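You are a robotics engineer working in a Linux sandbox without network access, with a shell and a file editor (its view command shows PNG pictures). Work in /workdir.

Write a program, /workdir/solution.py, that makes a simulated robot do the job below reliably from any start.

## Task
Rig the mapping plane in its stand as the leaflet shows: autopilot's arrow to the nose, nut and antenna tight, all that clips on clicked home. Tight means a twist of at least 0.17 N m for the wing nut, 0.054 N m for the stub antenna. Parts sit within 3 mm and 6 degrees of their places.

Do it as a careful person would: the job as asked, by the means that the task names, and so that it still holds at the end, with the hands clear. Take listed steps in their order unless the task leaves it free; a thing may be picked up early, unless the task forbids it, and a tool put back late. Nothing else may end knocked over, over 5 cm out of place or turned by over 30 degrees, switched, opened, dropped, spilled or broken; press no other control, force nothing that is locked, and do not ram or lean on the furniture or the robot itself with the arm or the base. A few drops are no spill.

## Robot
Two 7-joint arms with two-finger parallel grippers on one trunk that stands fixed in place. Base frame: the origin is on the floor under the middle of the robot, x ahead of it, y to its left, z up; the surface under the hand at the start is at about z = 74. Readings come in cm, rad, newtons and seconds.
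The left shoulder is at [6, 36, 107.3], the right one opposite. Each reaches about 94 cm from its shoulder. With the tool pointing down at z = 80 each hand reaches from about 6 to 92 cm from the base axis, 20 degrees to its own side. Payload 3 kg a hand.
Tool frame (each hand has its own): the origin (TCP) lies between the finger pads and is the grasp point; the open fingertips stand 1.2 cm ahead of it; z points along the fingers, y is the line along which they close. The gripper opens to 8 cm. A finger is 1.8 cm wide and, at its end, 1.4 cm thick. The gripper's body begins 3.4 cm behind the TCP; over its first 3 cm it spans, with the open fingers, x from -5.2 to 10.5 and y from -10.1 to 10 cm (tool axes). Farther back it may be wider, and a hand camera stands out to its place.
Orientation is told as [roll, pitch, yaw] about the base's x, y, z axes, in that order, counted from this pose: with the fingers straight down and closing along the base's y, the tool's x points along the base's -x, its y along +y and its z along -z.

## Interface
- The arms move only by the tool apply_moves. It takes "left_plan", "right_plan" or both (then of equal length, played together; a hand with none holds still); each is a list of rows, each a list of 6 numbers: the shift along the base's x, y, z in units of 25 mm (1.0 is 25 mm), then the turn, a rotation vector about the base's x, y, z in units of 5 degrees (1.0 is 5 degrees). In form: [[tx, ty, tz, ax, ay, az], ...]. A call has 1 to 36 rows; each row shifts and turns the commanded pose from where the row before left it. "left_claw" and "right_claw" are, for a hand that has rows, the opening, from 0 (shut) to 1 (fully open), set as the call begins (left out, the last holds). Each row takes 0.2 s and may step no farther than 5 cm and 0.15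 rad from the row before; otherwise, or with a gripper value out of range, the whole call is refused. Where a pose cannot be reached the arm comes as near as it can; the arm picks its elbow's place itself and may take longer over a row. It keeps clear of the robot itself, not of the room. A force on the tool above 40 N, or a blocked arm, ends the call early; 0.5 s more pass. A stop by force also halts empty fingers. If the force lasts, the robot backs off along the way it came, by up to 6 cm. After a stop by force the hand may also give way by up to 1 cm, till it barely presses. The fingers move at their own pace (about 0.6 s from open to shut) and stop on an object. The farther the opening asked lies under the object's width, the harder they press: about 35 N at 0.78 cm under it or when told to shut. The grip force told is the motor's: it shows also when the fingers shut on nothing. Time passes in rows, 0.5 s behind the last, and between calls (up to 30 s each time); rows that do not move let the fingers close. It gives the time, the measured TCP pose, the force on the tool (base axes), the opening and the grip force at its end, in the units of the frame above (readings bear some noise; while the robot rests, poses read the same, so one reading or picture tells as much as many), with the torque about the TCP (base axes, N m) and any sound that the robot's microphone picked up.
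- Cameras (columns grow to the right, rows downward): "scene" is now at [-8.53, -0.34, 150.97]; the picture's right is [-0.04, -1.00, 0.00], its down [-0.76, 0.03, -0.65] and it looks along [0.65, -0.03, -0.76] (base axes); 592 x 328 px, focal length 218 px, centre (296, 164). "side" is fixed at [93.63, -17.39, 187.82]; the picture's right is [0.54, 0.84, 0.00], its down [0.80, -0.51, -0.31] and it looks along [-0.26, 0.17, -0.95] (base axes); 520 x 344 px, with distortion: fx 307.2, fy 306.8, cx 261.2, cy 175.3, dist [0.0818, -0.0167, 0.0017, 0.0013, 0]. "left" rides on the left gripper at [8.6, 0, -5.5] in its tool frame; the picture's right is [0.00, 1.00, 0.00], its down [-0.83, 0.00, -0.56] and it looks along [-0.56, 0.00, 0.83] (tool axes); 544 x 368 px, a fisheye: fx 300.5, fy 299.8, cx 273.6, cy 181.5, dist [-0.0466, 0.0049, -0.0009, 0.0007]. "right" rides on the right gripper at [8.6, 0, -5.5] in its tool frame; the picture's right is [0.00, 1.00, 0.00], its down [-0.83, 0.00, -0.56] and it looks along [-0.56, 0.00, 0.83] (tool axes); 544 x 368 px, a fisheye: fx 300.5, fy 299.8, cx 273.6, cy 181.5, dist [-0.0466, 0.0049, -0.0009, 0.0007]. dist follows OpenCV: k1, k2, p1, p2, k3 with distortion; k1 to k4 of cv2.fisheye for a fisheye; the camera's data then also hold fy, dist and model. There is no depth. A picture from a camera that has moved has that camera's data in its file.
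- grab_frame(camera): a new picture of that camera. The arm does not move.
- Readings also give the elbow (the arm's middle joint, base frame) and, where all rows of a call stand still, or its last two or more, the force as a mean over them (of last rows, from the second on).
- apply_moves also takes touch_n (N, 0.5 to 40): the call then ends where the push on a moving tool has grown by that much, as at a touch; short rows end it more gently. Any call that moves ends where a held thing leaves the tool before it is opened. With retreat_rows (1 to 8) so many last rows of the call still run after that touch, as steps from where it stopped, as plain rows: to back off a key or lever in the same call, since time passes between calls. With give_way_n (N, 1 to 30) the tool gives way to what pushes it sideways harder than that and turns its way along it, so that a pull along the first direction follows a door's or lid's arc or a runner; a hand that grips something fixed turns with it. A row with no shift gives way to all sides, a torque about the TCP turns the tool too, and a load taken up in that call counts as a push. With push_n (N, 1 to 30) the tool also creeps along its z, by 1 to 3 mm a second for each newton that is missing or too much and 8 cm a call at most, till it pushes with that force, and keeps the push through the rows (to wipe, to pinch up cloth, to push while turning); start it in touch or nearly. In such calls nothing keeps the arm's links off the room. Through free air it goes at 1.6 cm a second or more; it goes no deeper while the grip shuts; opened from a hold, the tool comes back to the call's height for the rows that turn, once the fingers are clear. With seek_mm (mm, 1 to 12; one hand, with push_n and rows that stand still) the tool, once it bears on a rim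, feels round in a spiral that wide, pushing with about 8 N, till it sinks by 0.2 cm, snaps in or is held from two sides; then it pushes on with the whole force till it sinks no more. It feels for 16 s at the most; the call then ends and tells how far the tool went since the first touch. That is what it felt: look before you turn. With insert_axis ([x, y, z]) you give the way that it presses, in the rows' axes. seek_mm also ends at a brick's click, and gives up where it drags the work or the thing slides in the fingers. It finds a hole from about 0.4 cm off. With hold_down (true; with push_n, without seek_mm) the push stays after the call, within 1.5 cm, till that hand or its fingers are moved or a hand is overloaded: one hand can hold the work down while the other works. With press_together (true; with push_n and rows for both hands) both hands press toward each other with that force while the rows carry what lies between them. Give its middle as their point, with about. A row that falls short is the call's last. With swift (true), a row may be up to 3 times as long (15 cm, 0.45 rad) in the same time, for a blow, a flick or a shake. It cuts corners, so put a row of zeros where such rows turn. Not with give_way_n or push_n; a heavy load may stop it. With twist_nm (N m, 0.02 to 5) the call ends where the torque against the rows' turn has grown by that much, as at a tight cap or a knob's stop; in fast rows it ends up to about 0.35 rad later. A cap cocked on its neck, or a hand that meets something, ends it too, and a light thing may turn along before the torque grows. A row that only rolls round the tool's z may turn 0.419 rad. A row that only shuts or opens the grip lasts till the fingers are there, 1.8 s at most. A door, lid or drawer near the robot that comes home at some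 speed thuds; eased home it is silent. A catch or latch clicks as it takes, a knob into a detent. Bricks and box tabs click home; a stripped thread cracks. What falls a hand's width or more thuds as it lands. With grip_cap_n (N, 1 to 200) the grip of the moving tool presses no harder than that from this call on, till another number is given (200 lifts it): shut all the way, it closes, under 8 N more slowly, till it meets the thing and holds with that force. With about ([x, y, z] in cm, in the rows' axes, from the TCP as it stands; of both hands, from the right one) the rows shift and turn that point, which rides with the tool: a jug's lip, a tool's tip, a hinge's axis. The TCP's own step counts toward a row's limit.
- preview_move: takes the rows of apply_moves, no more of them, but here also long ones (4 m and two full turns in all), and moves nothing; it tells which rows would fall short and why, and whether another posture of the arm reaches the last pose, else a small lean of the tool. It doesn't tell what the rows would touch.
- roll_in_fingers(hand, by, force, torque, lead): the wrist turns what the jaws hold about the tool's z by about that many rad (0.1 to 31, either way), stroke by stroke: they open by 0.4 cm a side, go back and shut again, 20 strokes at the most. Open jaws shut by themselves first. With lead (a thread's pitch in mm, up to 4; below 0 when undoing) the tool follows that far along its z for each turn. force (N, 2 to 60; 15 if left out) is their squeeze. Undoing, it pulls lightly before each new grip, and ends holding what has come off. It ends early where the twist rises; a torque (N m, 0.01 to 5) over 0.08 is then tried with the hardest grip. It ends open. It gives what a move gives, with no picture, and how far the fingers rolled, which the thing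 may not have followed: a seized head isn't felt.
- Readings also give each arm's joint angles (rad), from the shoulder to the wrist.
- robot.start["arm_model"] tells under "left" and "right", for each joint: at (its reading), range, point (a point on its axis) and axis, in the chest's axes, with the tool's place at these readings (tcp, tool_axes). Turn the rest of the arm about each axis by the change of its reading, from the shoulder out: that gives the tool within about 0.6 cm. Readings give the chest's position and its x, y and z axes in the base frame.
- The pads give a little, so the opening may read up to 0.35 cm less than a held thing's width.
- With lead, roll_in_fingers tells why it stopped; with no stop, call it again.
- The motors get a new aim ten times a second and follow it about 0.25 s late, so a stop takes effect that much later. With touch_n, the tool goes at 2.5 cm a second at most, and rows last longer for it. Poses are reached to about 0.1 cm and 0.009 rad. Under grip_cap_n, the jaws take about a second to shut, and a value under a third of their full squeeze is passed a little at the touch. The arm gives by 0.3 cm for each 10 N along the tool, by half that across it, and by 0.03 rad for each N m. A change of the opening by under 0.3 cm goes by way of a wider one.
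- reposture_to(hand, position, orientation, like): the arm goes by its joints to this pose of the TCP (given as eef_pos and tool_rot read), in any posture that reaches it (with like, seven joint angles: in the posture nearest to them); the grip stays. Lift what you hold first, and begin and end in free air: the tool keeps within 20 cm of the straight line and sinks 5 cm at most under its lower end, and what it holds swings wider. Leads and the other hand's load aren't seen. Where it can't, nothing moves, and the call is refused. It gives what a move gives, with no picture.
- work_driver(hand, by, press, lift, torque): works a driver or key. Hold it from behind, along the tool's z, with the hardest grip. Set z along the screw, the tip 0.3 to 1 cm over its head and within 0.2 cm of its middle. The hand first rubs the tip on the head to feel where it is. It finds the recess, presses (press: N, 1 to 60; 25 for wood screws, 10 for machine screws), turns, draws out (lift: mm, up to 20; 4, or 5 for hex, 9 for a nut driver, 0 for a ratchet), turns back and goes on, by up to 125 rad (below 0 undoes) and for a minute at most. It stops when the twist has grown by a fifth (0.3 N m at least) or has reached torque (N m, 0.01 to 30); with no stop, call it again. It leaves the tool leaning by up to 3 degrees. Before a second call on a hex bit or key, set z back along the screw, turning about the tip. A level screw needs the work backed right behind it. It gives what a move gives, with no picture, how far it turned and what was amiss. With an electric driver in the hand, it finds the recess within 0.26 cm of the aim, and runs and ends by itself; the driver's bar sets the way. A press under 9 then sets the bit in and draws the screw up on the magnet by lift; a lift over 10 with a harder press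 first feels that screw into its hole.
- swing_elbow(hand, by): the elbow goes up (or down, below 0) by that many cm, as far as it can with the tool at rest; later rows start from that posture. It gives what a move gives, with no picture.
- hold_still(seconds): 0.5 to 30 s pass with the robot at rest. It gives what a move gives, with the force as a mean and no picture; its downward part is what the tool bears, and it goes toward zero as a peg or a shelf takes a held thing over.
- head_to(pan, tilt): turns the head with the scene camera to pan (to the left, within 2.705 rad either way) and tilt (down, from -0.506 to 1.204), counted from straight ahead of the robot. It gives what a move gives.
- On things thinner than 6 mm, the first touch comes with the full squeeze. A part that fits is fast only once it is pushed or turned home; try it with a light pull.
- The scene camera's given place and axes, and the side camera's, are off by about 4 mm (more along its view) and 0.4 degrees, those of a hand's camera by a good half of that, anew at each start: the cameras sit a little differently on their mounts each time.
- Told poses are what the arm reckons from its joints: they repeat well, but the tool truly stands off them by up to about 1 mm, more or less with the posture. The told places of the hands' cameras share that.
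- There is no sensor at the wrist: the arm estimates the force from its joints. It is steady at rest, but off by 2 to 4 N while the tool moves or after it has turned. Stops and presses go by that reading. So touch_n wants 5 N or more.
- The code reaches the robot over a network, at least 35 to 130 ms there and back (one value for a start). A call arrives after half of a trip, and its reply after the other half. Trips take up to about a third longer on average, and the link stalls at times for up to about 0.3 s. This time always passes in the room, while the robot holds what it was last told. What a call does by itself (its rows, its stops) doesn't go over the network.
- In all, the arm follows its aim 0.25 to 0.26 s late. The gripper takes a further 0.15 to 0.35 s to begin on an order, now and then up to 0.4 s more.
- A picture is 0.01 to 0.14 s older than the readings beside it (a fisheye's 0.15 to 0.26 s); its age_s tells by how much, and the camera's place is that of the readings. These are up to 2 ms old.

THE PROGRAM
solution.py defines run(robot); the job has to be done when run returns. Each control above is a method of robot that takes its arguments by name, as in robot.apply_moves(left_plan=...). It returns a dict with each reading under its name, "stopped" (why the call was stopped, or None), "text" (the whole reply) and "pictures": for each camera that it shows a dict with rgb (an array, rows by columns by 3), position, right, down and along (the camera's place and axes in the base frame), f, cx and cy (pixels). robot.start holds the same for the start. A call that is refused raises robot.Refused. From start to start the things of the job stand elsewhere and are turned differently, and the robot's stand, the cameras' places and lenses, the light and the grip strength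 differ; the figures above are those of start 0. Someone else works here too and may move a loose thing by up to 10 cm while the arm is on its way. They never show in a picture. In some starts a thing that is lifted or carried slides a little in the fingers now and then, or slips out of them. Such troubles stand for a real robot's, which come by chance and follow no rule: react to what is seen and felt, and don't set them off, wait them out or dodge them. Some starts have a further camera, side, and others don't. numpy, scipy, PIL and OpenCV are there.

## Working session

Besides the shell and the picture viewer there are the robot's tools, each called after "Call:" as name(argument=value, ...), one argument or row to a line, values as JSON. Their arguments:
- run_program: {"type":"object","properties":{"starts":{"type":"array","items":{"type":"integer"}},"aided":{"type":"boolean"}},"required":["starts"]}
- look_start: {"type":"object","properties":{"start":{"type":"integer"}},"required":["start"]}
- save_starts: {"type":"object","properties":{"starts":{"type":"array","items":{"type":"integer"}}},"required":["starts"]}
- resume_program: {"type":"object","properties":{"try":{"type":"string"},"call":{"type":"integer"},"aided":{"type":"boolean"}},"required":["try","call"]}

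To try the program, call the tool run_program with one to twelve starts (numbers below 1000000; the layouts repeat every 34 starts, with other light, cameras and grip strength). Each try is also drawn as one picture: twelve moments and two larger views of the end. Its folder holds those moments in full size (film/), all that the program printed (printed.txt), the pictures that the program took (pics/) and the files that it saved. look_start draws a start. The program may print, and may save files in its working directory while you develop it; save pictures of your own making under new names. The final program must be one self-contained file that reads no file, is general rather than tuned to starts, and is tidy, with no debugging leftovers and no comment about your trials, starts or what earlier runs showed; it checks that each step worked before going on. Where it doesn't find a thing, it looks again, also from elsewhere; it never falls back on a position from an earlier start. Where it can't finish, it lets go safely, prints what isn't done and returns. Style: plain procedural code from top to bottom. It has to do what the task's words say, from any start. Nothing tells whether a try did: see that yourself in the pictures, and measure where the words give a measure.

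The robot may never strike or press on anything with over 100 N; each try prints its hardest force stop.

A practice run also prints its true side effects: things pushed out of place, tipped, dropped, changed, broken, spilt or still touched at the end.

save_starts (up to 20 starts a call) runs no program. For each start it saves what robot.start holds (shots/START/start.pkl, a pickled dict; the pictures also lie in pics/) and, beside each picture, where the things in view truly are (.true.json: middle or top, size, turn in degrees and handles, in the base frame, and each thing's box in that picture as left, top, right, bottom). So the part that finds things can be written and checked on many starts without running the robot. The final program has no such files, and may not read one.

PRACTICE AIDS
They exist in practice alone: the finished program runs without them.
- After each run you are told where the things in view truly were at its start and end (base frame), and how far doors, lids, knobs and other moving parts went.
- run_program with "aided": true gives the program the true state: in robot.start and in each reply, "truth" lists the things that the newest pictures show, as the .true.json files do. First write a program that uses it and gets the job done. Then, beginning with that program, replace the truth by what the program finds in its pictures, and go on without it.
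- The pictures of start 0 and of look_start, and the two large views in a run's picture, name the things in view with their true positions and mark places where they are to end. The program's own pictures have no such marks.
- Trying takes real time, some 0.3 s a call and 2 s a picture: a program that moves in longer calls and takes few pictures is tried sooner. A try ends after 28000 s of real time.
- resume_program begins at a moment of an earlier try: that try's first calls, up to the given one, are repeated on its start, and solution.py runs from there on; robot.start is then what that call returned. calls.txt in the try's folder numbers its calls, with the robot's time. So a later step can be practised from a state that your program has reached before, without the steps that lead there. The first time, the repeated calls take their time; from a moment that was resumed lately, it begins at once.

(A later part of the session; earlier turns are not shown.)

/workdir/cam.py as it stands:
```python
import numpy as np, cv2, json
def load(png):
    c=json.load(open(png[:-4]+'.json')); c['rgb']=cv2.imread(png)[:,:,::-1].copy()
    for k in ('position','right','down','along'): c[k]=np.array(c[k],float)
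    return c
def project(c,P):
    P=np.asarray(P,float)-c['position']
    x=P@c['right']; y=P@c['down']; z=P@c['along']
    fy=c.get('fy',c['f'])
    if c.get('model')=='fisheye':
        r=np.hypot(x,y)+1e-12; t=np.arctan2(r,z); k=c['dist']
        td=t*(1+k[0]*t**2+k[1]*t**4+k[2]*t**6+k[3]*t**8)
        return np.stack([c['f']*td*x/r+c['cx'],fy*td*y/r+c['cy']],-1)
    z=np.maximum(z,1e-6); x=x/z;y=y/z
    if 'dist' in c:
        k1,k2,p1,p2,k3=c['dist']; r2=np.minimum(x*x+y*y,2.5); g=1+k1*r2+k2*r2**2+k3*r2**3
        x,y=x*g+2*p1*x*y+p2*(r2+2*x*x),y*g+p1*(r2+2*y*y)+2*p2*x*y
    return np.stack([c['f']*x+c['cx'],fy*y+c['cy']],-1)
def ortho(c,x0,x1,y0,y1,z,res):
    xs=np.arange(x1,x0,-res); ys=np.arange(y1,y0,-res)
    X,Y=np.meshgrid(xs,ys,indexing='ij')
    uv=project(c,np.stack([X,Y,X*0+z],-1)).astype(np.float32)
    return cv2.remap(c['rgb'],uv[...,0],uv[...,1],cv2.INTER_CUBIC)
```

View /workdir/v/lay0.png

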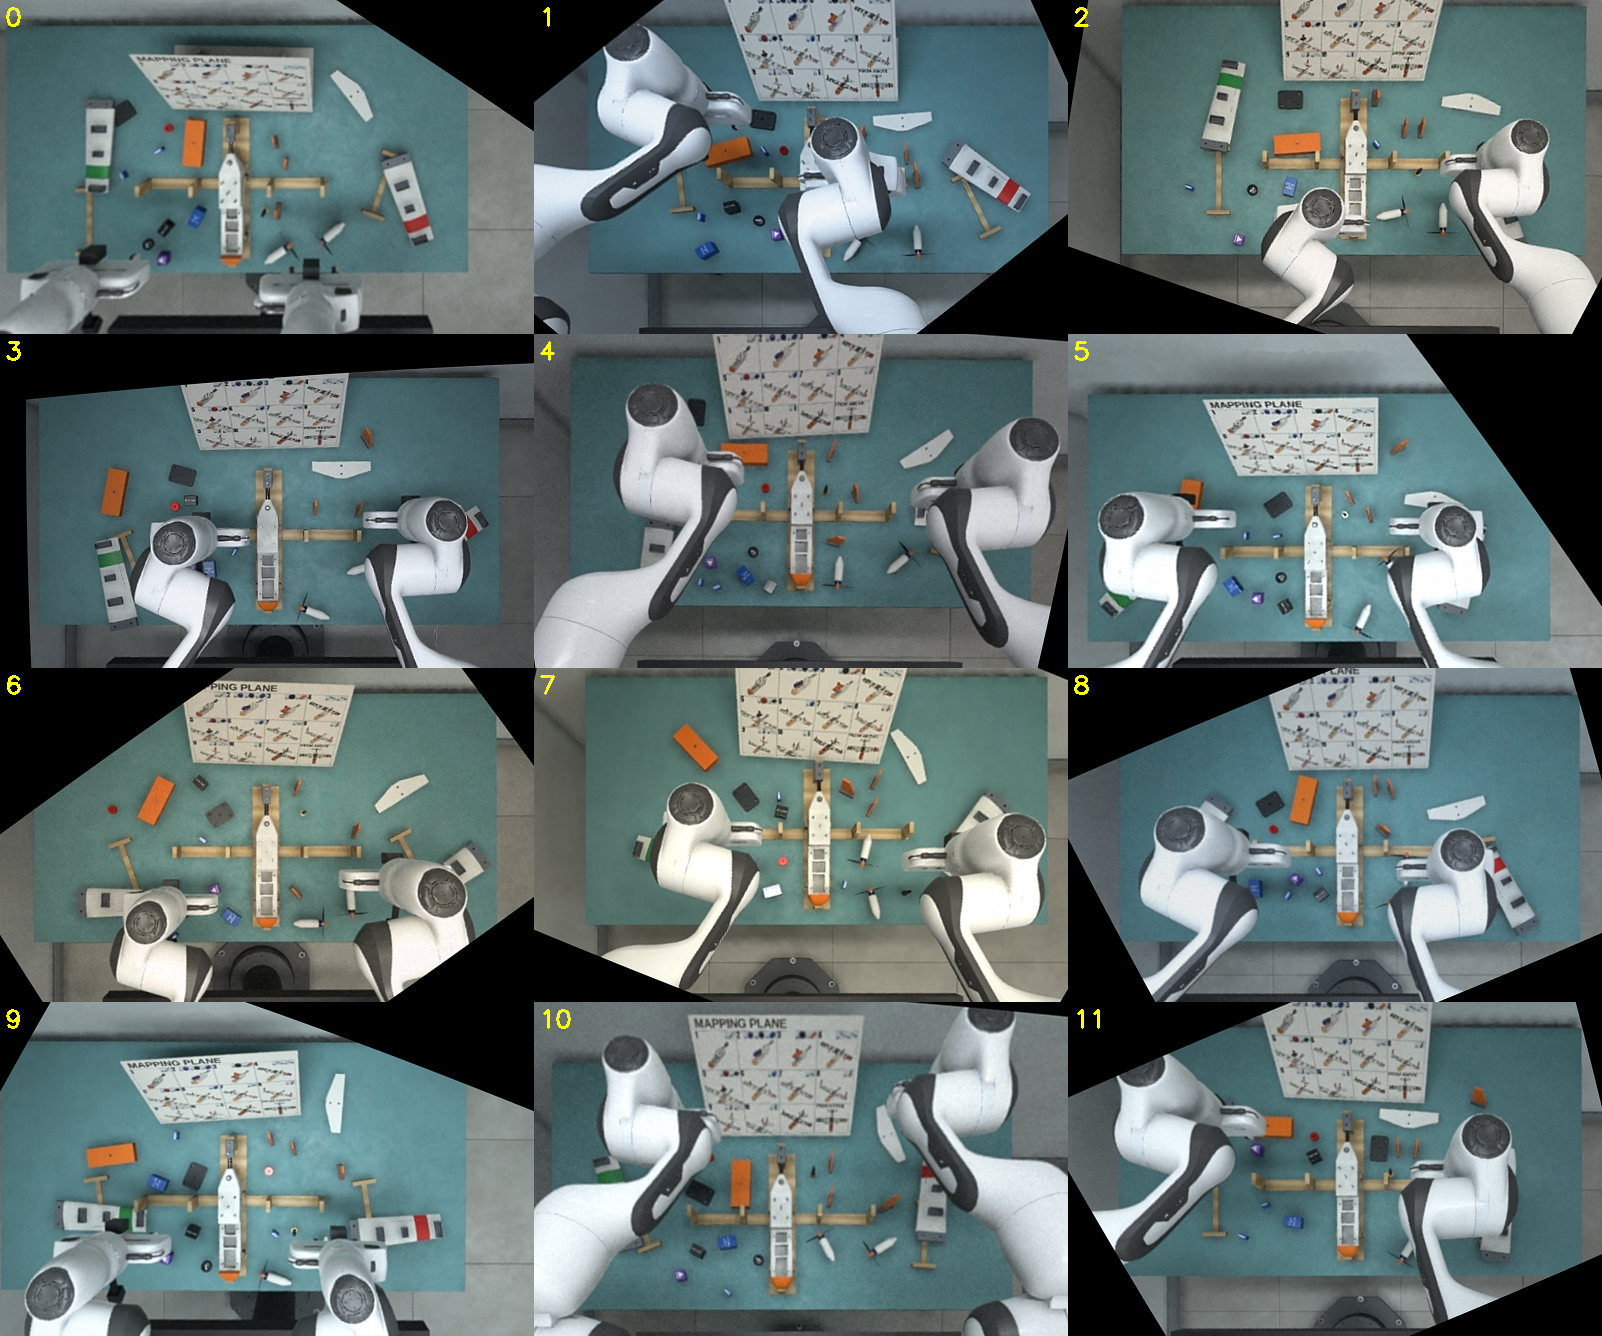

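```bash
cd /workdir; cat >> cam.py <<'E'
def rays(c,uv):
    uv=np.asarray(uv,float); x=(uv[...,0]-c['cx'])/c['f']; y=(uv[...,1]-c['cy'])/c.get('fy',c['f'])
    if c.get('model')=='fisheye':
        td=np.hypot(x,y)+1e-12; t=td.copy(); k=c['dist']
        for _ in range(8): t=td/(1+k[0]*t**2+k[1]*t**4+k[2]*t**6+k[3]*t**8)
        d=np.stack([np.sin(t)*x/td,np.sin(t)*y/td,np.cos(t)],-1)
    else:
        if 'dist' in c:
            k1,k2,p1,p2,k3=c['dist']; x0,y0=x,y
            for _ in range(10):
                r2=x*x+y*y; g=1+k1*r2+k2*r2**2+k3*r2**3
                x,y=(x0-2*p1*x*y-p2*(r2+2*x*x))/g,(y0-p1*(r2+2*y*y)-2*p2*x*y)/g
        d=np.stack([x,y,x*0+1],-1); d/=np.linalg.norm(d,axis=-1,keepdims=True)
    return d@np.array([c['right'],c['down'],c['along']])
def tri(*obs):
    A=np.zeros((3,3));b=np.zeros(3)
    for c,uv in obs:
        d=rays(c,uv); M=np.eye(3)-np.outer(d,d); A+=M; b+=M@c['position']
    P=np.linalg.solve(A,b)
    return P,[float(np.round(np.linalg.norm(project(c,P)-uv),1)) for c,uv in obs]
def onz(c,uv,z):
    d=rays(c,uv); return c['position']+d*((z-c['position'][2])/d[...,2])[...,None]
E
python3 -c "
from cam import *
a=load('shots/0/pics/000_scene.png');b=load('shots/0/pics/000_side.png')
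A=lambda x,y:(130+x/4,60+y/4); B=lambda x,y:(100+x/4,80+(y-880)/4)
for p,q in [((399,41),(1212,1360)),((421,281),(985,1292)),((733,275),(612,1527)),((745,37),(720,1680))]:
    print(tri((a,A(*p)),(b,B(*q))))
"
```

```text
(array([97.83058715, 28.17337784, 99.65611951]), [0.9, 1.5])
(array([82.5876426 , 28.41094371, 74.12710428]), [0.1, 0.2])
(array([ 82.04454966, -13.46933923,  74.09237912]), [0.0, 0.0])
(array([ 96.9479485 , -14.1987652 ,  99.59783443]), [1.2, 2.3])
```

```bash
cd /workdir; mkdir -p ex; cat > ex/lib0.py <<'E'
import numpy as np, time, pickle, json
from scipy.spatial.transform import Rotation as Rot
DOWN=np.diag([-1.,1.,-1.])
S={}
def rotof(r,h): return Rot.from_euler('xyz',r[h+'_tool_rot']).as_matrix()@DOWN
def pose(h): return np.array(S['r'][h+'_eef_pos'],float),rotof(S['r'],h)
def ori(yaw=0,pitch=0,roll=0): return Rot.from_euler('xyz',[roll,pitch,yaw],degrees=True).as_matrix()@DOWN
def rows(p0,R0,p1,R1,step=4.0,ang=0.13):
    d=np.array(p1,float)-p0; w=Rot.from_matrix(R1@R0.T).as_rotvec()
    n=int(max(1,np.ceil(np.linalg.norm(d)/step),np.ceil(np.linalg.norm(w)/ang)))
    return [list(map(float,np.r_[d/n/2.5,np.degrees(w)/n/5]))]*n
def go(robot,h,p,R=None,step=4.0,claw=None,**kw):
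    p0,R0=pose(h)
    if R is None: R=R0
    rs=rows(p0,R0,p,R,step)
    while rs:
        a={h+'_plan':rs[:36]}; rs=rs[36:]
        if claw is not None: a[h+'_claw']=claw
        S['r']=robot.apply_moves(**a,**kw)
        if S['r']['stopped']: print('STOP',S['r']['stopped']); break
    p2,R2=pose(h)
    print(h,'go',np.round(p,2),'err',np.round(p2-p,2),np.round(Rot.from_matrix(R2@R.T).as_rotvec(),3),'F',S['r'][h+'_force'],'w',S['r'][h+'_gripper_width'],'t',S['r']['clock'],flush=True)
    return S['r']
CAM=np.array([8.6,0,-5.5]); ALONG=np.array([-0.5617,0,0.8273])
def view(robot,h,target,R,dist):
    c=np.array(target,float)-R@ALONG*dist
    go(robot,h,c-R@CAM,R)
    return robot.grab_frame(camera=h)
E
cat > ex/e1.py <<'E'
def run(robot):
    S['r']=robot.start
    print([k for k in robot.start])
    print(robot.start.get('truth'))
    t=time.time()
    r=go(robot,'right',[50,-40,109]); print(time.time()-t, r['text'], list(r['pictures']), list(r))
    TL=np.array([97.5,28.2,99.7]);BL=np.array([82.6,28.4,74.1]);BR=np.array([82.05,-13.5,74.1])
    for j,v in enumerate([0.76,0.46,0.16]):
        us=[0.135,0.378,0.622,0.865]
        for u in (us if j%2==0 else us[::-1]):
            P=BL+u*(BR-BL)+v*(TL-BL)
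            t=time.time()
            r=view(robot,'left',P,ori(0,-22 if j<2 else -5),14.5 if j<2 else 17)
            print(time.time()-t)
    print(r['text'],list(r),r.get('truth'))
E
cat ex/lib0.py ex/e1.py > solution.py; python3 -c "
exec(open('ex/lib0.py').read())
R=ori(0,-5); c=np.array([85,8,78.2])-R@ALONG*17; print(c,c-R@CAM)
R=ori(0,-22); c=np.array([89.4,8,85.9])-R@ALONG*14.5; print(c,c-R@CAM,R@ALONG)
from cam import *
a=load('shots/0/pics/000_scene.png');b=load('shots/0/pics/000_side.png')
A=lambda x,y:(130+x/4,60+y/4); B=lambda x,y:(100+x/4,80+(y-880)/4)
for p,q in [((556,263),(793,1322)),((554,302),(743,1247)),((781,340),(447,1325))]:
    print(tri((a,A(*p)),(b,B(*q))))
"
```

```text
[74.26166937  8.         91.37834038] [83.30830035  8.         86.64880893]
[77.35468752  8.         93.97131885] [87.38880493  8.         92.09342435] [ 0.83071121  0.         -0.55664268]
(array([76.37084368,  9.41987249, 81.61806952]), [0.0, 0.1])
(array([68.30134612,  9.3490709 , 82.4737291 ]), [0.2, 0.3])
(array([ 60.35916805, -16.46237127,  82.95156205]), [0.5, 0.6])
```

Call:
run_program(
  starts=[0],
  aided=true,
)

```text
start 0: the program ran to its end; ended at 18 s after 25 calls; force stops 0; side effects: none; picture: runs/003_start0/film.png
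truly, at the start (base frame, cm): plane battery middle [50.7, 21.3, 75.7], turned -116.0 degrees; mapping camera middle [47.4, 30.6, 75.7], turned -39.0 degrees; autopilot middle [38.3, 31.4, 75.6], turned 179.0 degrees; red-banded wing middle [55.5, -41.6, 75.9], turned -162.0 degrees; wing servo middle [63.1, 43.6, 75.4], turned 111.0 degrees; green-banded wing middle [71.9, 51.0, 76.2], turned -1.0 degrees; wing servo middle [70.4, 32.7, 75.4], turned -147.0 degrees; wing clamp middle [81.4, 44.6, 74.4], turned -145.0 degrees; tailplane middle [87.2, -25.7, 74.4], turned 38.0 degrees; bay hatch middle [72.7, 22.3, 75.6], turned -95.0 degrees; gps puck middle [42.0, 36.6, 74.7], turned 3.0 degrees; wing nut middle [77.0, 30.2, 74.8], turned -60.0 degrees; tail fin middle [52.3, -2.6, 78.1], turned -97.0 degrees; stub antenna middle [52.4, 1.3, 77.0], turned 23.0 degrees; motor pod middle [40.0, -2.9, 75.7], turned 35.0 degrees; motor pod middle [45.7, -18.6, 75.7], turned -140.0 degrees
truly, at the end (base frame, cm): plane battery middle [50.7, 21.3, 75.7], turned -116.0 degrees; mapping camera middle [47.4, 30.6, 75.7], turned -39.0 degrees; autopilot middle [38.3, 31.4, 75.6], turned 179.0 degrees; red-banded wing middle [55.5, -41.6, 75.9], turned -162.0 degrees; wing servo middle [63.1, 43.6, 75.4], turned 111.0 degrees; green-banded wing middle [71.9, 51.0, 76.2], turned -1.0 degrees; wing servo middle [70.4, 32.7, 75.4], turned -147.0 degrees; wing clamp middle [81.4, 44.6, 74.4], turned -145.0 degrees; tailplane middle [87.2, -25.7, 74.4], turned 38.0 degrees; bay hatch middle [72.7, 22.3, 75.6], turned -95.0 degrees; gps puck middle [42.0, 36.6, 74.7], turned 3.0 degrees; wing nut middle [77.0, 30.2, 74.8], turned -60.0 degrees; tail fin middle [52.3,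 -2.6, 78.1], turned -97.0 degrees; stub antenna middle [52.4, 1.3, 77.0], turned 23.0 degrees; motor pod middle [40.0, -2.9, 75.7], turned 35.0 degrees; motor pod middle [45.7, -18.6, 75.7], turned -140.0 degrees
7 0.005 0.004] F [1.0, 0.1, -0.4] w 8.0 t 15.7
2.8505842685699463
left go [82.95  2.31 86.64] err [-0.07  4.15 -0.06] [-0.004 -0.002 -0.003] F [0.9, 0.3, -0.2] w 8.0 t 16.8
2.74068284034729
left go [82.82 -7.88 86.64] err [-0.05 13.96  0.03] [-0.004 -0.002 -0.003] F [0.2, 2.0, 0.8] w 8.0 t 17.7
2.636603832244873
taken ['stopped', 'text', 'taken', 'truth', 'pictures'] [{'name': 'plane battery', 'centre': [50.7, 21.3, 75.7], 'size': [3.2, 5.2, 3.4], 'yaw': -116.0, 'tilt': 0, 'foot_top_z': [74.0, 77.4]}, {'name': 'mapping camera', 'centre': [47.4, 30.6, 75.7], 'size': [3.6, 3.0, 3.4], 'yaw': -39.0, 'tilt': 0, 'foot_top_z': [74.0, 77.4]}, {'name': 'autopilot', 'centre': [38.3, 31.4, 75.6], 'size': [3.0, 2.8, 3.3], 'yaw': 179.0, 'tilt': 0, 'foot_top_z': [74.0, 77.3]}, {'name': 'red-banded wing', 'centre': [55.5, -41.6, 75.9], 'size': [27.5, 8.8, 2.2], 'yaw': -162.0, 'tilt': 4, 'foot_top_z': [73.9, 78.0]}, {'name': 'wing servo', 'centre': [63.1, 43.6, 75.4], 'size': [1.2, 2.3, 2.7], 'yaw': 111.0, 'tilt': 0, 'foot_top_z': [74.0, 76.7]}, {'name': 'green-banded wing', 'centre': [71.9, 51.0, 76.2], 'size': [27.5, 8.8, 2.2], 'yaw': -1.0, 'tilt': 3, 'foot_top_z': [74.4, 78.0]}, {'name': 'wing servo', 'centre': [70.4, 32.7, 75.4], 'size': [1.2, 2.3, 2.7], 'yaw': -147.0, 'tilt': 0, 'foot_top_z': [74.0, 76.7]}, {'name': 'wing clamp', 'centre': [81.4, 44.6, 74.4], 'size': [5.4, 7.6, 0.8], 'yaw': -145.0, 'tilt': 0, 'foot_top_z': [74.0, 74.8]}, {'name': 'tailplane', 'centre': [87.2, -25.7, 74.4], 'size': [17.6, 5.0, 0.8], 'yaw': 38.0, 'tilt': 0, 'foot_top_z': [74.0, 74.8]}, {'name':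 'bay hatch', 'centre': [72.7, 22.3, 75.6], 'size': [5.6, 13.8, 3.3], 'yaw': -95.0, 'tilt': 0, 'foot_top_z': [74.0, 77.3]}, {'name': 'gps puck', 'centre': [42.0, 36.6, 74.7], 'size': [3.2, 3.2, 1.4], 'yaw': 3.0, 'tilt': 0, 'foot_top_z': [74.0, 75.4]}, {'name': 'wing nut', 'centre': [77.0, 30.2, 74.8], 'size': [2.5, 2.5, 1.5], 'yaw': -60.0, 'tilt': 0, 'foot_top_z': [74.0, 75.5]}, {'name': 'tail fin', 'centre': [52.3, -2.6, 78.1], 'size': [1.8, 5.3, 8.2], 'yaw': -97.0, 'tilt': 0, 'foot_top_z': [74.0, 82.2]}, {'name': 'stub antenna', 'centre': [52.4, 1.3, 77.0], 'size': [1.7, 1.7, 6.0], 'yaw': 23.0, 'tilt': 0, 'foot_top_z': [74.0, 80.0]}, {'name': 'motor pod', 'centre': [40.0, -2.9, 75.7], 'size': [10.0, 9.9, 3.4], 'yaw': 35.0, 'tilt': 0, 'foot_top_z': [74.0, 77.3]}, {'name': 'motor pod', 'centre': [45.7, -18.6, 75.7], 'size': [10.0, 9.9, 3.4], 'yaw': -140.0, 'tilt': 0, 'foot_top_z': [74.0, 77.3]}]
```

```bash
cd /workdir; ls runs/003_start0 runs/003_start0/*/; cut -c1-400 runs/003_start0/printed.txt; head -5 runs/003_start0/calls.txt | cut -c1-300; P=runs/003_start0/pics; F=($(ls $P/*left.png)); echo ${F[@]}
```

```text
runs/003_start0:
calls.txt
film
film.png
pics
printed.txt
solution.py

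runs/003_start0/film/:
00_0s.png
01_0s.png
02_5s.png
03_5s.png
04_5s.png
05_11s.png
06_11s.png
07_16s.png
08_16s.png
09_16s.png
10_18s.png
11_18s.png

runs/003_start0/pics/:
000_left.json
000_left.png
000_right.json
000_right.png
000_scene.json
000_scene.png
000_side.json
000_side.png
004_left.json
004_left.png
006_left.json
006_left.png
008_left.json
008_left.png
010_left.json
010_left.png
012_left.json
012_left.png
015_left.json
015_left.png
017_left.json
017_left.png
019_left.json
019_left.png
021_left.json
021_left.png
024_left.json
024_left.png
026_left.json
026_left.png
028_left.json
028_left.png
['stopped', 'text', 'clock', 'left_eef_pos', 'left_tool_rot', 'left_force', 'left_wrist_torque', 'left_gripper_width', 'left_grip_force', 'left_joint angles', 'left_elbow', 'right_eef_pos', 'right_tool_rot', 'right_force', 'right_wrist_torque', 'right_gripper_width', 'right_grip_force', 'right_joint angles', 'right_elbow', 'chest position', 'chest axes', 'head pan, tilt', 'truth', 'pictures', 'arm
[{'name': 'plane battery', 'centre': [50.7, 21.3, 75.7], 'size': [3.2, 5.2, 3.4], 'yaw': -116.0, 'tilt': 0, 'foot_top_z': [74.0, 77.4]}, {'name': 'mapping camera', 'centre': [47.4, 30.6, 75.7], 'size': [3.6, 3.0, 3.4], 'yaw': -39.0, 'tilt': 0, 'foot_top_z': [74.0, 77.4]}, {'name': 'autopilot', 'centre': [38.3, 31.4, 75.6], 'size': [3.0, 2.8, 3.3], 'yaw': 179.0, 'tilt': 0, 'foot_top_z': [74.0, 77.3
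right go [ 50 -40 109] err [-0.01 -0.05 -0.05] [ 0.002 -0.     0.002] F [-0.2, 0.6, 0.2] w 8.0 t 2.0
1.558211326599121 clock: 2.0
left_eef_pos: [54.5, 27.89, 109.12]
left_tool_rot: [0.0, 0.0, 0.0]
left_force: [0.3, 0.8, 2.9]
left_wrist_torque: [-0.03, 0.09, -0.03]
left_gripper_width: 8.0
left_grip_force: 0.1
left_joint angles: [0.101, -0.183, 0.061, 2.224, 0.012, 1.101, 0.155]
left_elbow: [8.31, 35.31, 139.91]
right_eef_pos: [49.99, -40.05, 108.95]
right_tool_rot: [0.004, -0.002, 0.0]
right_force: [-0.2, 0.6, 0.2]
right_wrist_torque: [-0.12, -0.11, 0.02]
right_gripper_width: 8.0
right_grip_force: 0.0
right_joint angles: [0.115, -0.34, -0.194, 2.381, -0.068, 1.096, -0.037]
right_elbow: [3.29, -37.89, 139.79]
right joints allow a turn about the tool's z of: [2.269, -4.363]
chest position: [0.02, 0.02, 107.3]
chest axes: [[1.0, -0.0001, -0.0001], [0.0001, 1.0, -0.0001], [0.0001, 0.0001, 1.0]]
head pan, tilt: [-0.042, 0.86] [] ['stopped', 'text', 'clock', 'left_eef_pos', 'left_tool_rot', 'left_force', 'left_wrist_torque', 'left_gripper_width', 'left_grip_force', 'left_joint angles', 'left_elbow', 'right_eef_pos', 'right_tool_rot', 'right_force', 'right_wrist_torque', 'right_gripper_width', 'right_grip_force', 'right_joint angles', 'right_elbow', "right joints allow a turn about the tool
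left go [91.84 22.59 99.75] err [-0.03  0.02 -0.05] [ 0. -0.  0.] F [2.4, -2.1, 1.5] w 8.0 t 5.2
4.645518779754639
left go [91.7  12.41 99.75] err [-0.17  6.86 -0.04] [ 0. -0.  0.] F [1.2, -2.6, 1.0] w 8.0 t 6.4
2.479159116744995
left go [91.57  2.19 99.75] err [-0.15 16.12  0.  ] [ 0.    -0.002  0.   ] F [0.3, -0.2, 1.1] w 8.0 t 7.2
2.2023541927337646
left go [91.44 -8.   99.75] err [-0.27 25.39 -0.1 ] [ 0. -0.  0.] F [0.7, -0.8, 1.6] w 8.0 t 8.0
2.6316184997558594
left go [86.97 -7.94 92.07] err [ 3.21 20.87  6.21] [ 0.    -0.002  0.   ] F [3.1, -1.7, 0.5] w 8.0 t 9.2
3.3338656425476074
left go [87.1   2.25 92.07] err [0.63 2.72 1.62] [-0.002 -0.006 -0.001] F [0.7, 0.0, 1.5] w 8.0 t 10.7
4.492700576782227
left go [87.23 12.47 92.07] err [-0.07 -0.18  0.06] [-0.003  0.002 -0.005] F [0.4, -1.4, 1.9] w 8.0 t 12.0
3.1092848777770996
left go [87.37 22.65 92.07] err [ 0.09  0.12 -0.07] [-0.002  0.004  0.002] F [0.0, -1.7, 1.3] w 8.0 t 13.2
3.1687896251678467
left go [83.22 22.71 86.64] err [-0.02  0.09  0.03] [ 0.005 -0.006  0.002] F [0.0, 0.1, 2.3] w 8.0 t 14.4
2.751145124435425
left go [83.08 12.53 86.64] err [-0.04  0.05 -0.09] [0.007 0.005 0.004] F [1.0, 0.1, -0.4] w 8.0 t 15.7
2.8505842685699463
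left go [82.95  2.31 86.64] err [-0.07  4.15 -0.06] [-0.004 -0.002 -0.003] F [0.9, 0.3, -0.2] w 8.0 t 16.8
2.74068284034729
left go [82.82 -7.88 86.64] err [-0.05 13.96  0.03] [-0.004 -0.002 -0.003] F [0.2, 2.0, 0.8] w 8.0 t 17.7
2.636603832244873
taken ['stopped', 'text', 'taken', 'truth', 'pictures'] [{'name': 'plane battery', 'centre': [50.7, 21.3, 75.7], 'size': [3.2, 5.2, 3.4], 'yaw': -116.0, 'tilt': 0, 'foot_top_z': [74.0, 77.4]}, {'name': 'mapping camera', 'centre': [47.4, 30.6, 75.7], 'size': [3.6, 3.0, 3.4], 'yaw': -39.0, 'tilt': 0, 'foot_top_z': [74.0, 77.4]}, {'name': 'autopilot', 'centre': [38.3, 31.4, 75.6], 'size': [3.0, 2.8, 
1 2.0 s apply_moves
2 5.2 s apply_moves
3 5.3 s grab_frame
4 6.4 s apply_moves
5 6.4 s grab_frame
runs/003_start0/pics/000_left.png runs/003_start0/pics/004_left.png runs/003_start0/pics/006_left.png runs/003_start0/pics/008_left.png runs/003_start0/pics/010_left.png runs/003_start0/pics/012_left.png runs/003_start0/pics/015_left.png runs/003_start0/pics/017_left.png runs/003_start0/pics/019_left.png runs/003_start0/pics/021_left.png runs/003_start0/pics/024_left.png runs/003_start0/pics/026_left.png runs/003_start0/pics/028_left.png
```

View /workdir/runs/003_start0/film.png

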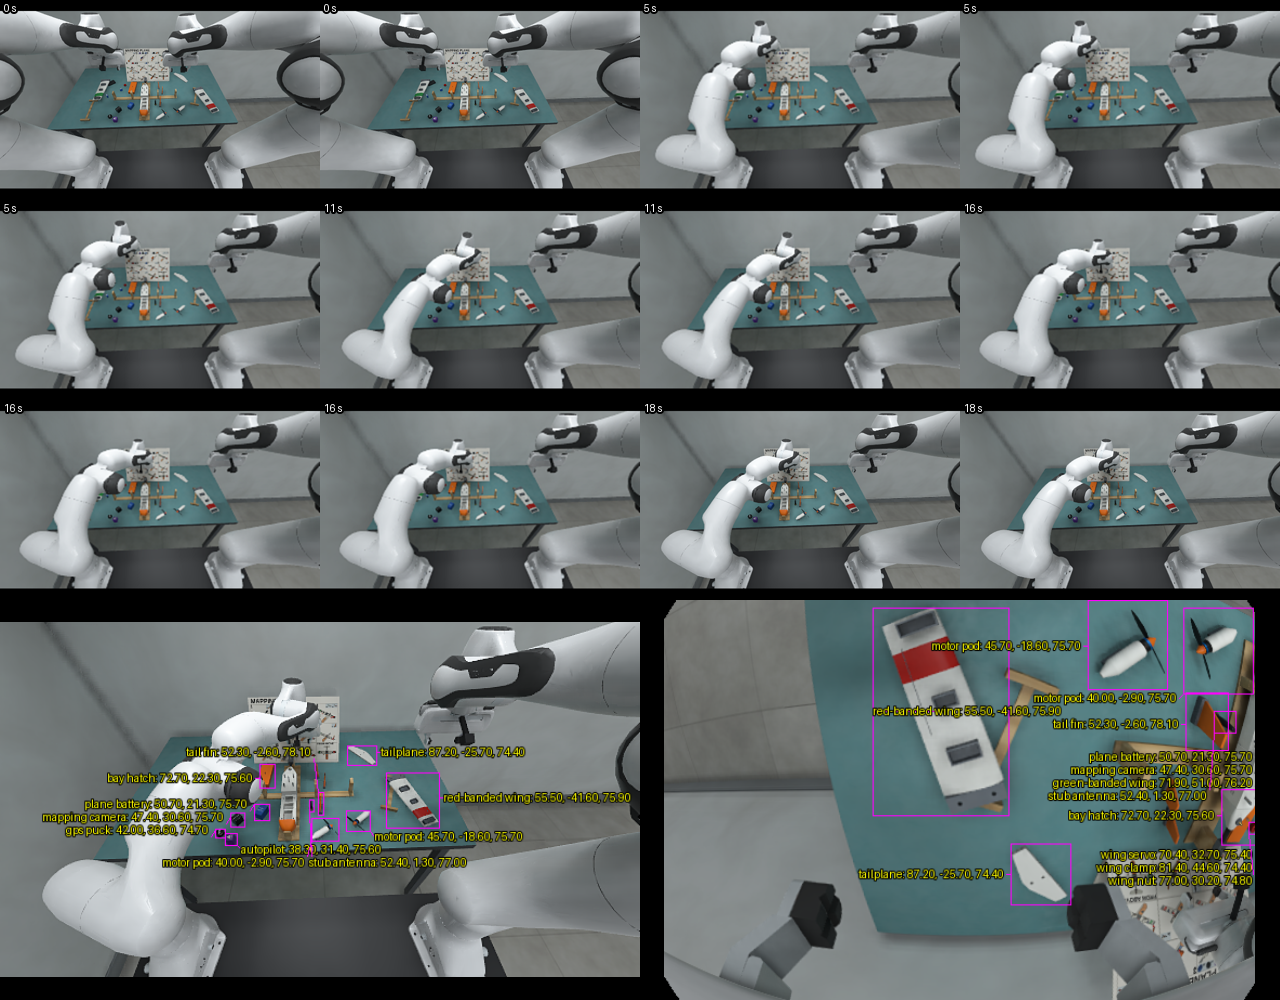

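```bash
cd /workdir; cat > leaf.py <<'E'
from cam import *
import glob,sys
TL=np.array([97.5,28.2,99.7]);BL=np.array([82.6,28.4,74.1]);BR=np.array([82.05,-13.5,74.1])
cs=[load(f) for d in sys.argv[1:] for f in sorted(glob.glob(d+'/pics/*t.png'))]
ims=[]
for v in [0.77,0.47,0.165]:
    for u in [0.135,0.378,0.622,0.865]:
        P=BL+u*(BR-BL)+v*(TL-BL)
        c=min(cs,key=lambda c:np.linalg.norm(c['position']-P)+0.05*np.linalg.norm(project(c,P)-[272,184]))
        U,V=np.meshgrid(u+np.linspace(-.135,.135,640),v+np.linspace(.17,-.17,570))
        uv=project(c,BL+U[...,None]*(BR-BL)+V[...,None]*(TL-BL)).astype(np.float32)
        ims.append(cv2.remap(c['rgb'],uv[...,0],uv[...,1],cv2.INTER_LANCZOS4)[:,:,::-1])
for g in range(3): cv2.imwrite(f'v/leaf{g}.png',np.vstack([np.hstack(ims[g*4:g*4+2]),np.hstack(ims[g*4+2:g*4+4])]))
E
python3 leaf.py runs/003_start0
```

```text
(no output)
```

View /workdir/v/leaf0.png

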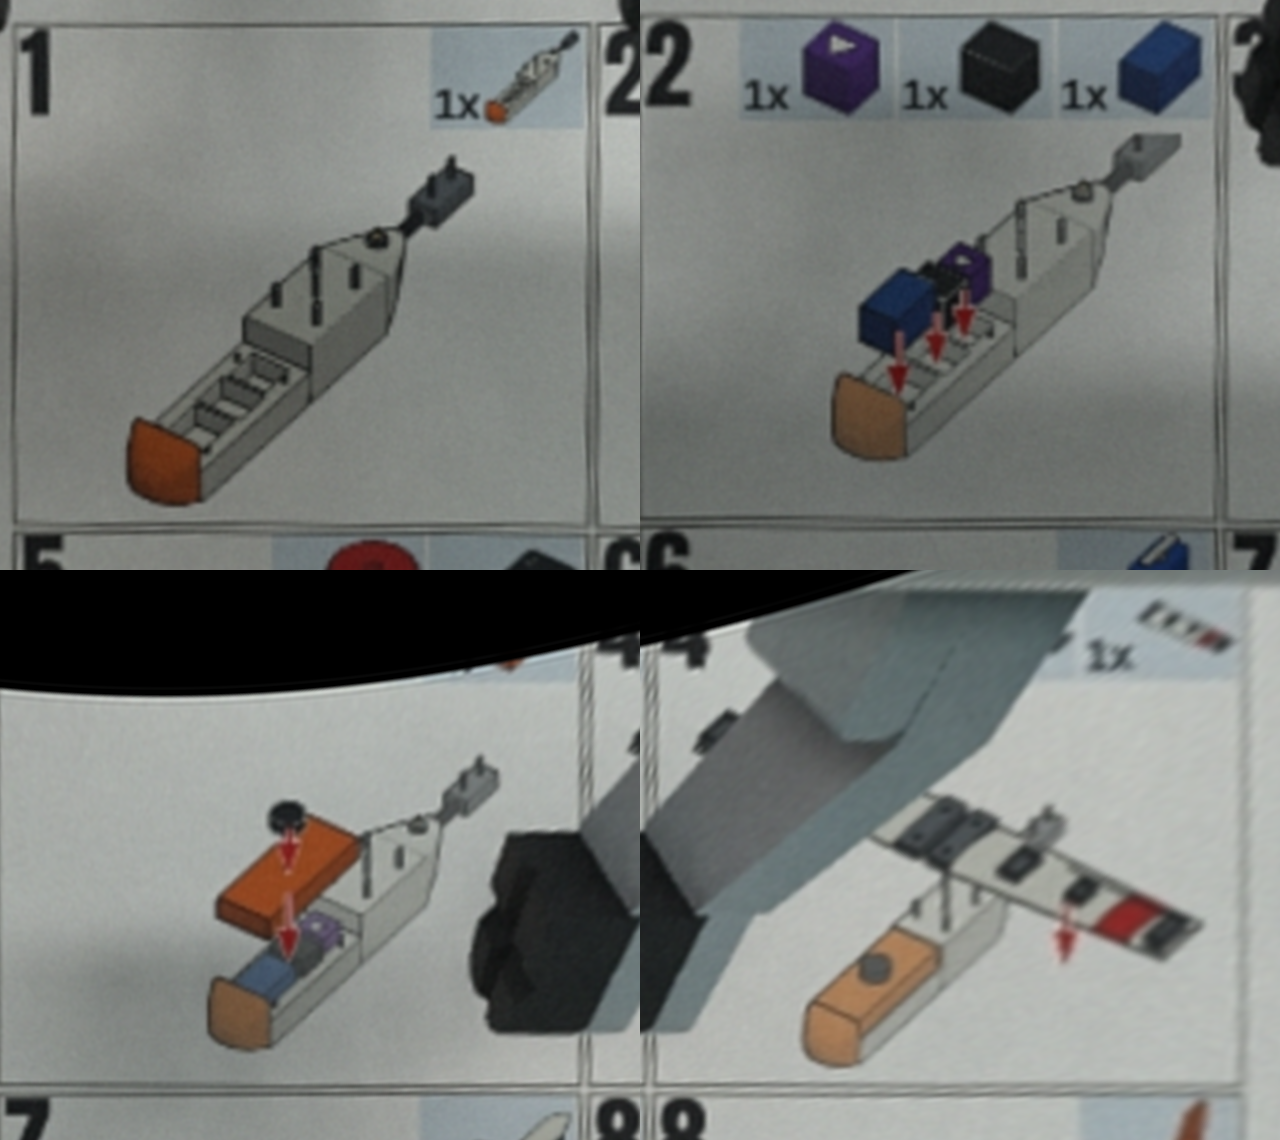

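View /workdir/v/leaf1.png

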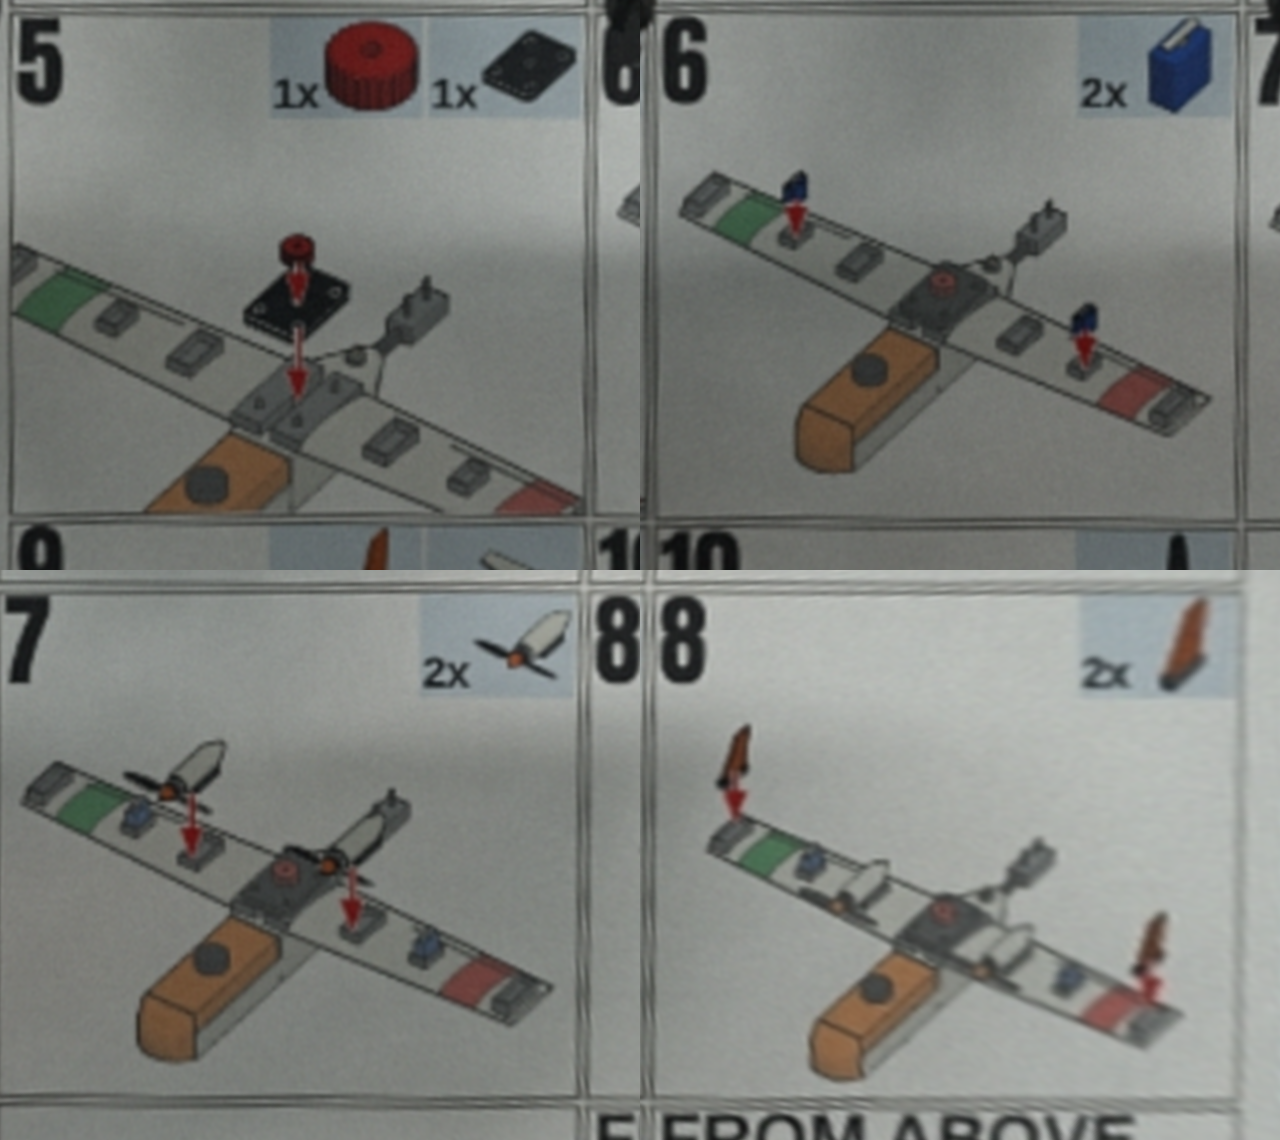

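View /workdir/v/leaf2.png

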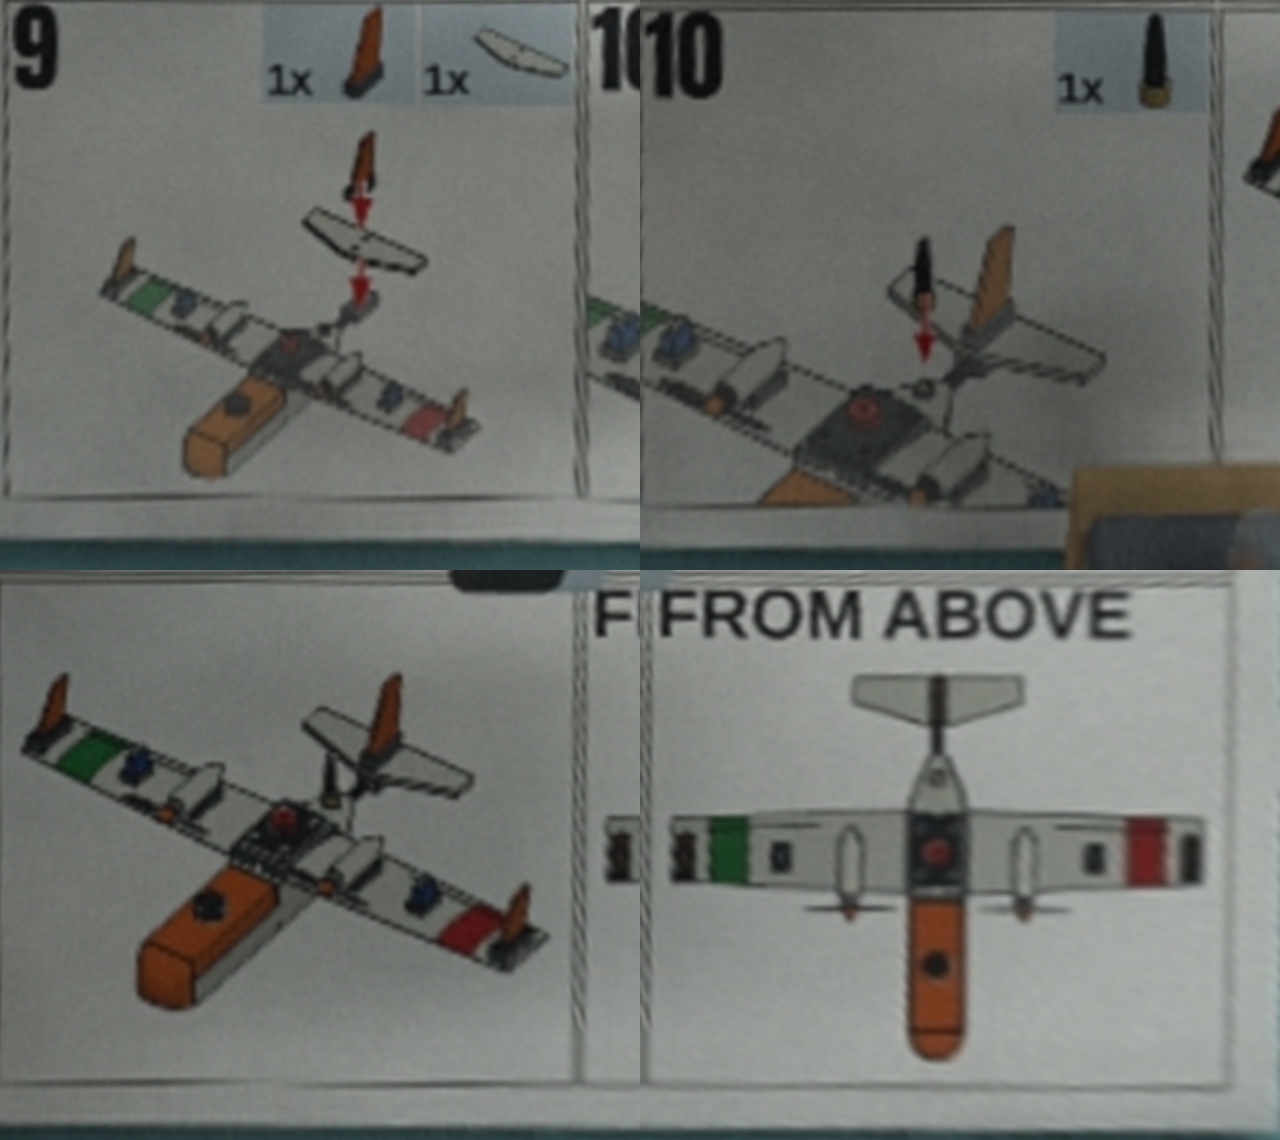

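```bash
cd /workdir; cat > ex/lib1.py <<'E'
import numpy as np, time, pickle, json
from scipy.spatial.transform import Rotation as Rot
DOWN=np.diag([-1.,1.,-1.])
S={}; LOG=[]
SH={'left':np.array([6,36.]),'right':np.array([6,-36.])}; SG={'left':1,'right':-1}
def rotof(r,h): return Rot.from_euler('xyz',r[h+'_tool_rot']).as_matrix()@DOWN
def pose(h): return np.array(S['r'][h+'_eef_pos'],float),rotof(S['r'],h)
def ori(yaw=0,pitch=0,roll=0): return Rot.from_euler('xyz',[roll,pitch,yaw],degrees=True).as_matrix()@DOWN
def eul(h,p,R):
    e=Rot.from_matrix(R@DOWN).as_euler('xyz'); az=np.arctan2(*(p[:2]-SH[h])[::-1]); mid=az-SG[h]*np.pi/4
    e[2]=mid+(e[2]-mid+np.pi)%(2*np.pi)-np.pi; return e
def rows(h,p0,R0,p1,R1,step=4.5,ang=0.14):
    p1=np.array(p1,float); e0=eul(h,p0,R0); e1=eul(h,p1,R1)
    n=int(max(1,np.ceil(np.linalg.norm(p1-p0)/step),np.ceil(np.linalg.norm(e1-e0)/ang)))
    Rs=Rot.from_euler('xyz',np.linspace(e0,e1,n+1)); w=(Rs[1:]*Rs[:-1].inv()).as_rotvec()
    return [list(map(float,np.r_[(p1-p0)/n/2.5,np.degrees(x)/5])) for x in w]
def note(r):
    S['r']=r; LOG.append({k:v for k,v in r.items() if k not in('pictures',)}); return r
def go(robot,h,p,R=None,step=4.5,claw=None,still=0,**kw):
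    p0,R0=pose(h)
    if R is None: R=R0
    rs=rows(h,p0,R0,p,R,step)+[[0]*6]*still; t=time.time()
    while rs:
        a={h+'_plan':rs[:36]}; rs=rs[36:]
        if claw is not None: a[h+'_claw']=claw
        note(robot.apply_moves(**a,**kw))
        if S['r']['stopped']: print('STOP',S['r']['stopped']); break
    p2,R2=pose(h)
    print(h,'go',np.round(p,2),'err',np.round(p2-p,2),np.round(Rot.from_matrix(R2@R.T).as_rotvec(),3),'F',S['r'][h+'_force'],'w',S['r'][h+'_gripper_width'],'t',S['r']['clock'],'q',np.round(S['r'][h+'_joint angles'],2),'rt %.1f'%(time.time()-t),flush=True)
    return S['r']
CAM=np.array([8.6,0,-5.4]); ALONG=np.array([-0.5617,0,0.8273])
SHOTS=[]
def snap(robot,h,tag=''):
    r=robot.grab_frame(camera=h); c=r['pictures'][h]
    c=dict(c,hand=h,tag=tag,state={k:v for k,v in S['r'].items() if k not in('pictures','text')},truth=r.get('truth'))
    SHOTS.append(c); return c
def dump():
    pickle.dump(SHOTS,open('shots.pkl','wb')); pickle.dump(LOG,open('log.pkl','wb'))
def view(robot,h,target,R,dist,tag='',zmin=0):
    c=np.array(target,float)-R@ALONG*dist; p=c-R@CAM
    if p[2]<zmin: p=p+R@ALONG*((zmin-p[2])/(R@ALONG)[2])
    go(robot,h,p,R,still=2)
    return snap(robot,h,tag)
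E
cat > ex/e2.py <<'E'
def run(robot):
    S['r']=robot.start
    import os; print(os.getcwd(), os.cpu_count(), time.time())
    go(robot,'right',[50,-45,109])
    h='left'
    go(robot,h,[50,10,96],ori(0))
    for i in range(3):
        r=note(robot.apply_moves(left_plan=[[0]*6])); print('zero',r['left_eef_pos'],r['left_tool_rot'],r['left_force'],r['clock'])
    for i in range(8):
        r=note(robot.apply_moves(left_plan=[[0.02/2.5*(1 if i<4 else -1),0.02/2.5*(1 if i<4 else -1),0,0,0,0]])); print('tiny',r['left_eef_pos'],r['left_tool_rot'],r['left_force'],r['clock'])
    for i in range(3): go(robot,h,[50,10,96],ori(0))
    for z in (94,93,92,91): go(robot,h,[50,10,z],ori(0),step=0.5)
    for yaw in (0,-90,-180,70):
        for P in ([44,9.5,80],[52,9.5,80],[60.5,9.4,82.5],[68,9.4,82.5],[76,9.4,82]):
            if P[0]>70 and yaw==-180: continue
            view(robot,h,P,ori(yaw),12,'fus',zmin=88.5 if P[0]>55 or yaw!=-180 else 85)
    for P in ([44,9.5,80],[52,9.5,80],[60.5,9.4,82.5]):
        view(robot,h,P,ori(-180,30),16,'fus',zmin=89.5)
    go(robot,h,[50,20,100],ori(-90))
    for n,P in [('battery',[50.7,21.3,76]),('camera',[47.4,30.6,76]),('autopilot',[39.5,33,76]),('servo',[70.4,32.7,75.4]),('nut',[77,30.2,75]),('hatch',[72.7,22.3,76]),('clamp',[81.4,44.6,75]),('green',[64,50,77]),('green',[73,51,77])]:
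        for yaw in (0,-110,90):
            view(robot,h,P,ori(yaw),13,n,zmin=85.5 if n in('battery','servo','hatch','camera') else 82)
    go(robot,h,[50,45,105],ori(0))
    h='right'
    go(robot,h,[50,-20,100],ori(0))
    for n,P in [('pod',[45.7,-18.6,75.7]),('fin',[52.3,-1,78]),('winglet',[69,-5,77]),('red',[55.5,-41.6,76])]:
        for yaw in (0,90,180):
            view(robot,h,P,ori(yaw),13,n,zmin=85.5 if n in('fin','winglet') else 83)
    go(robot,h,[70,-30,92],ori(0))
    view(robot,h,[87.2,-25.7,74.4],ori(0),18,'tailplane')
    dump(); print(time.time())
E
cat ex/lib1.py ex/e2.py > solution.py
```

```text
(no output)
```

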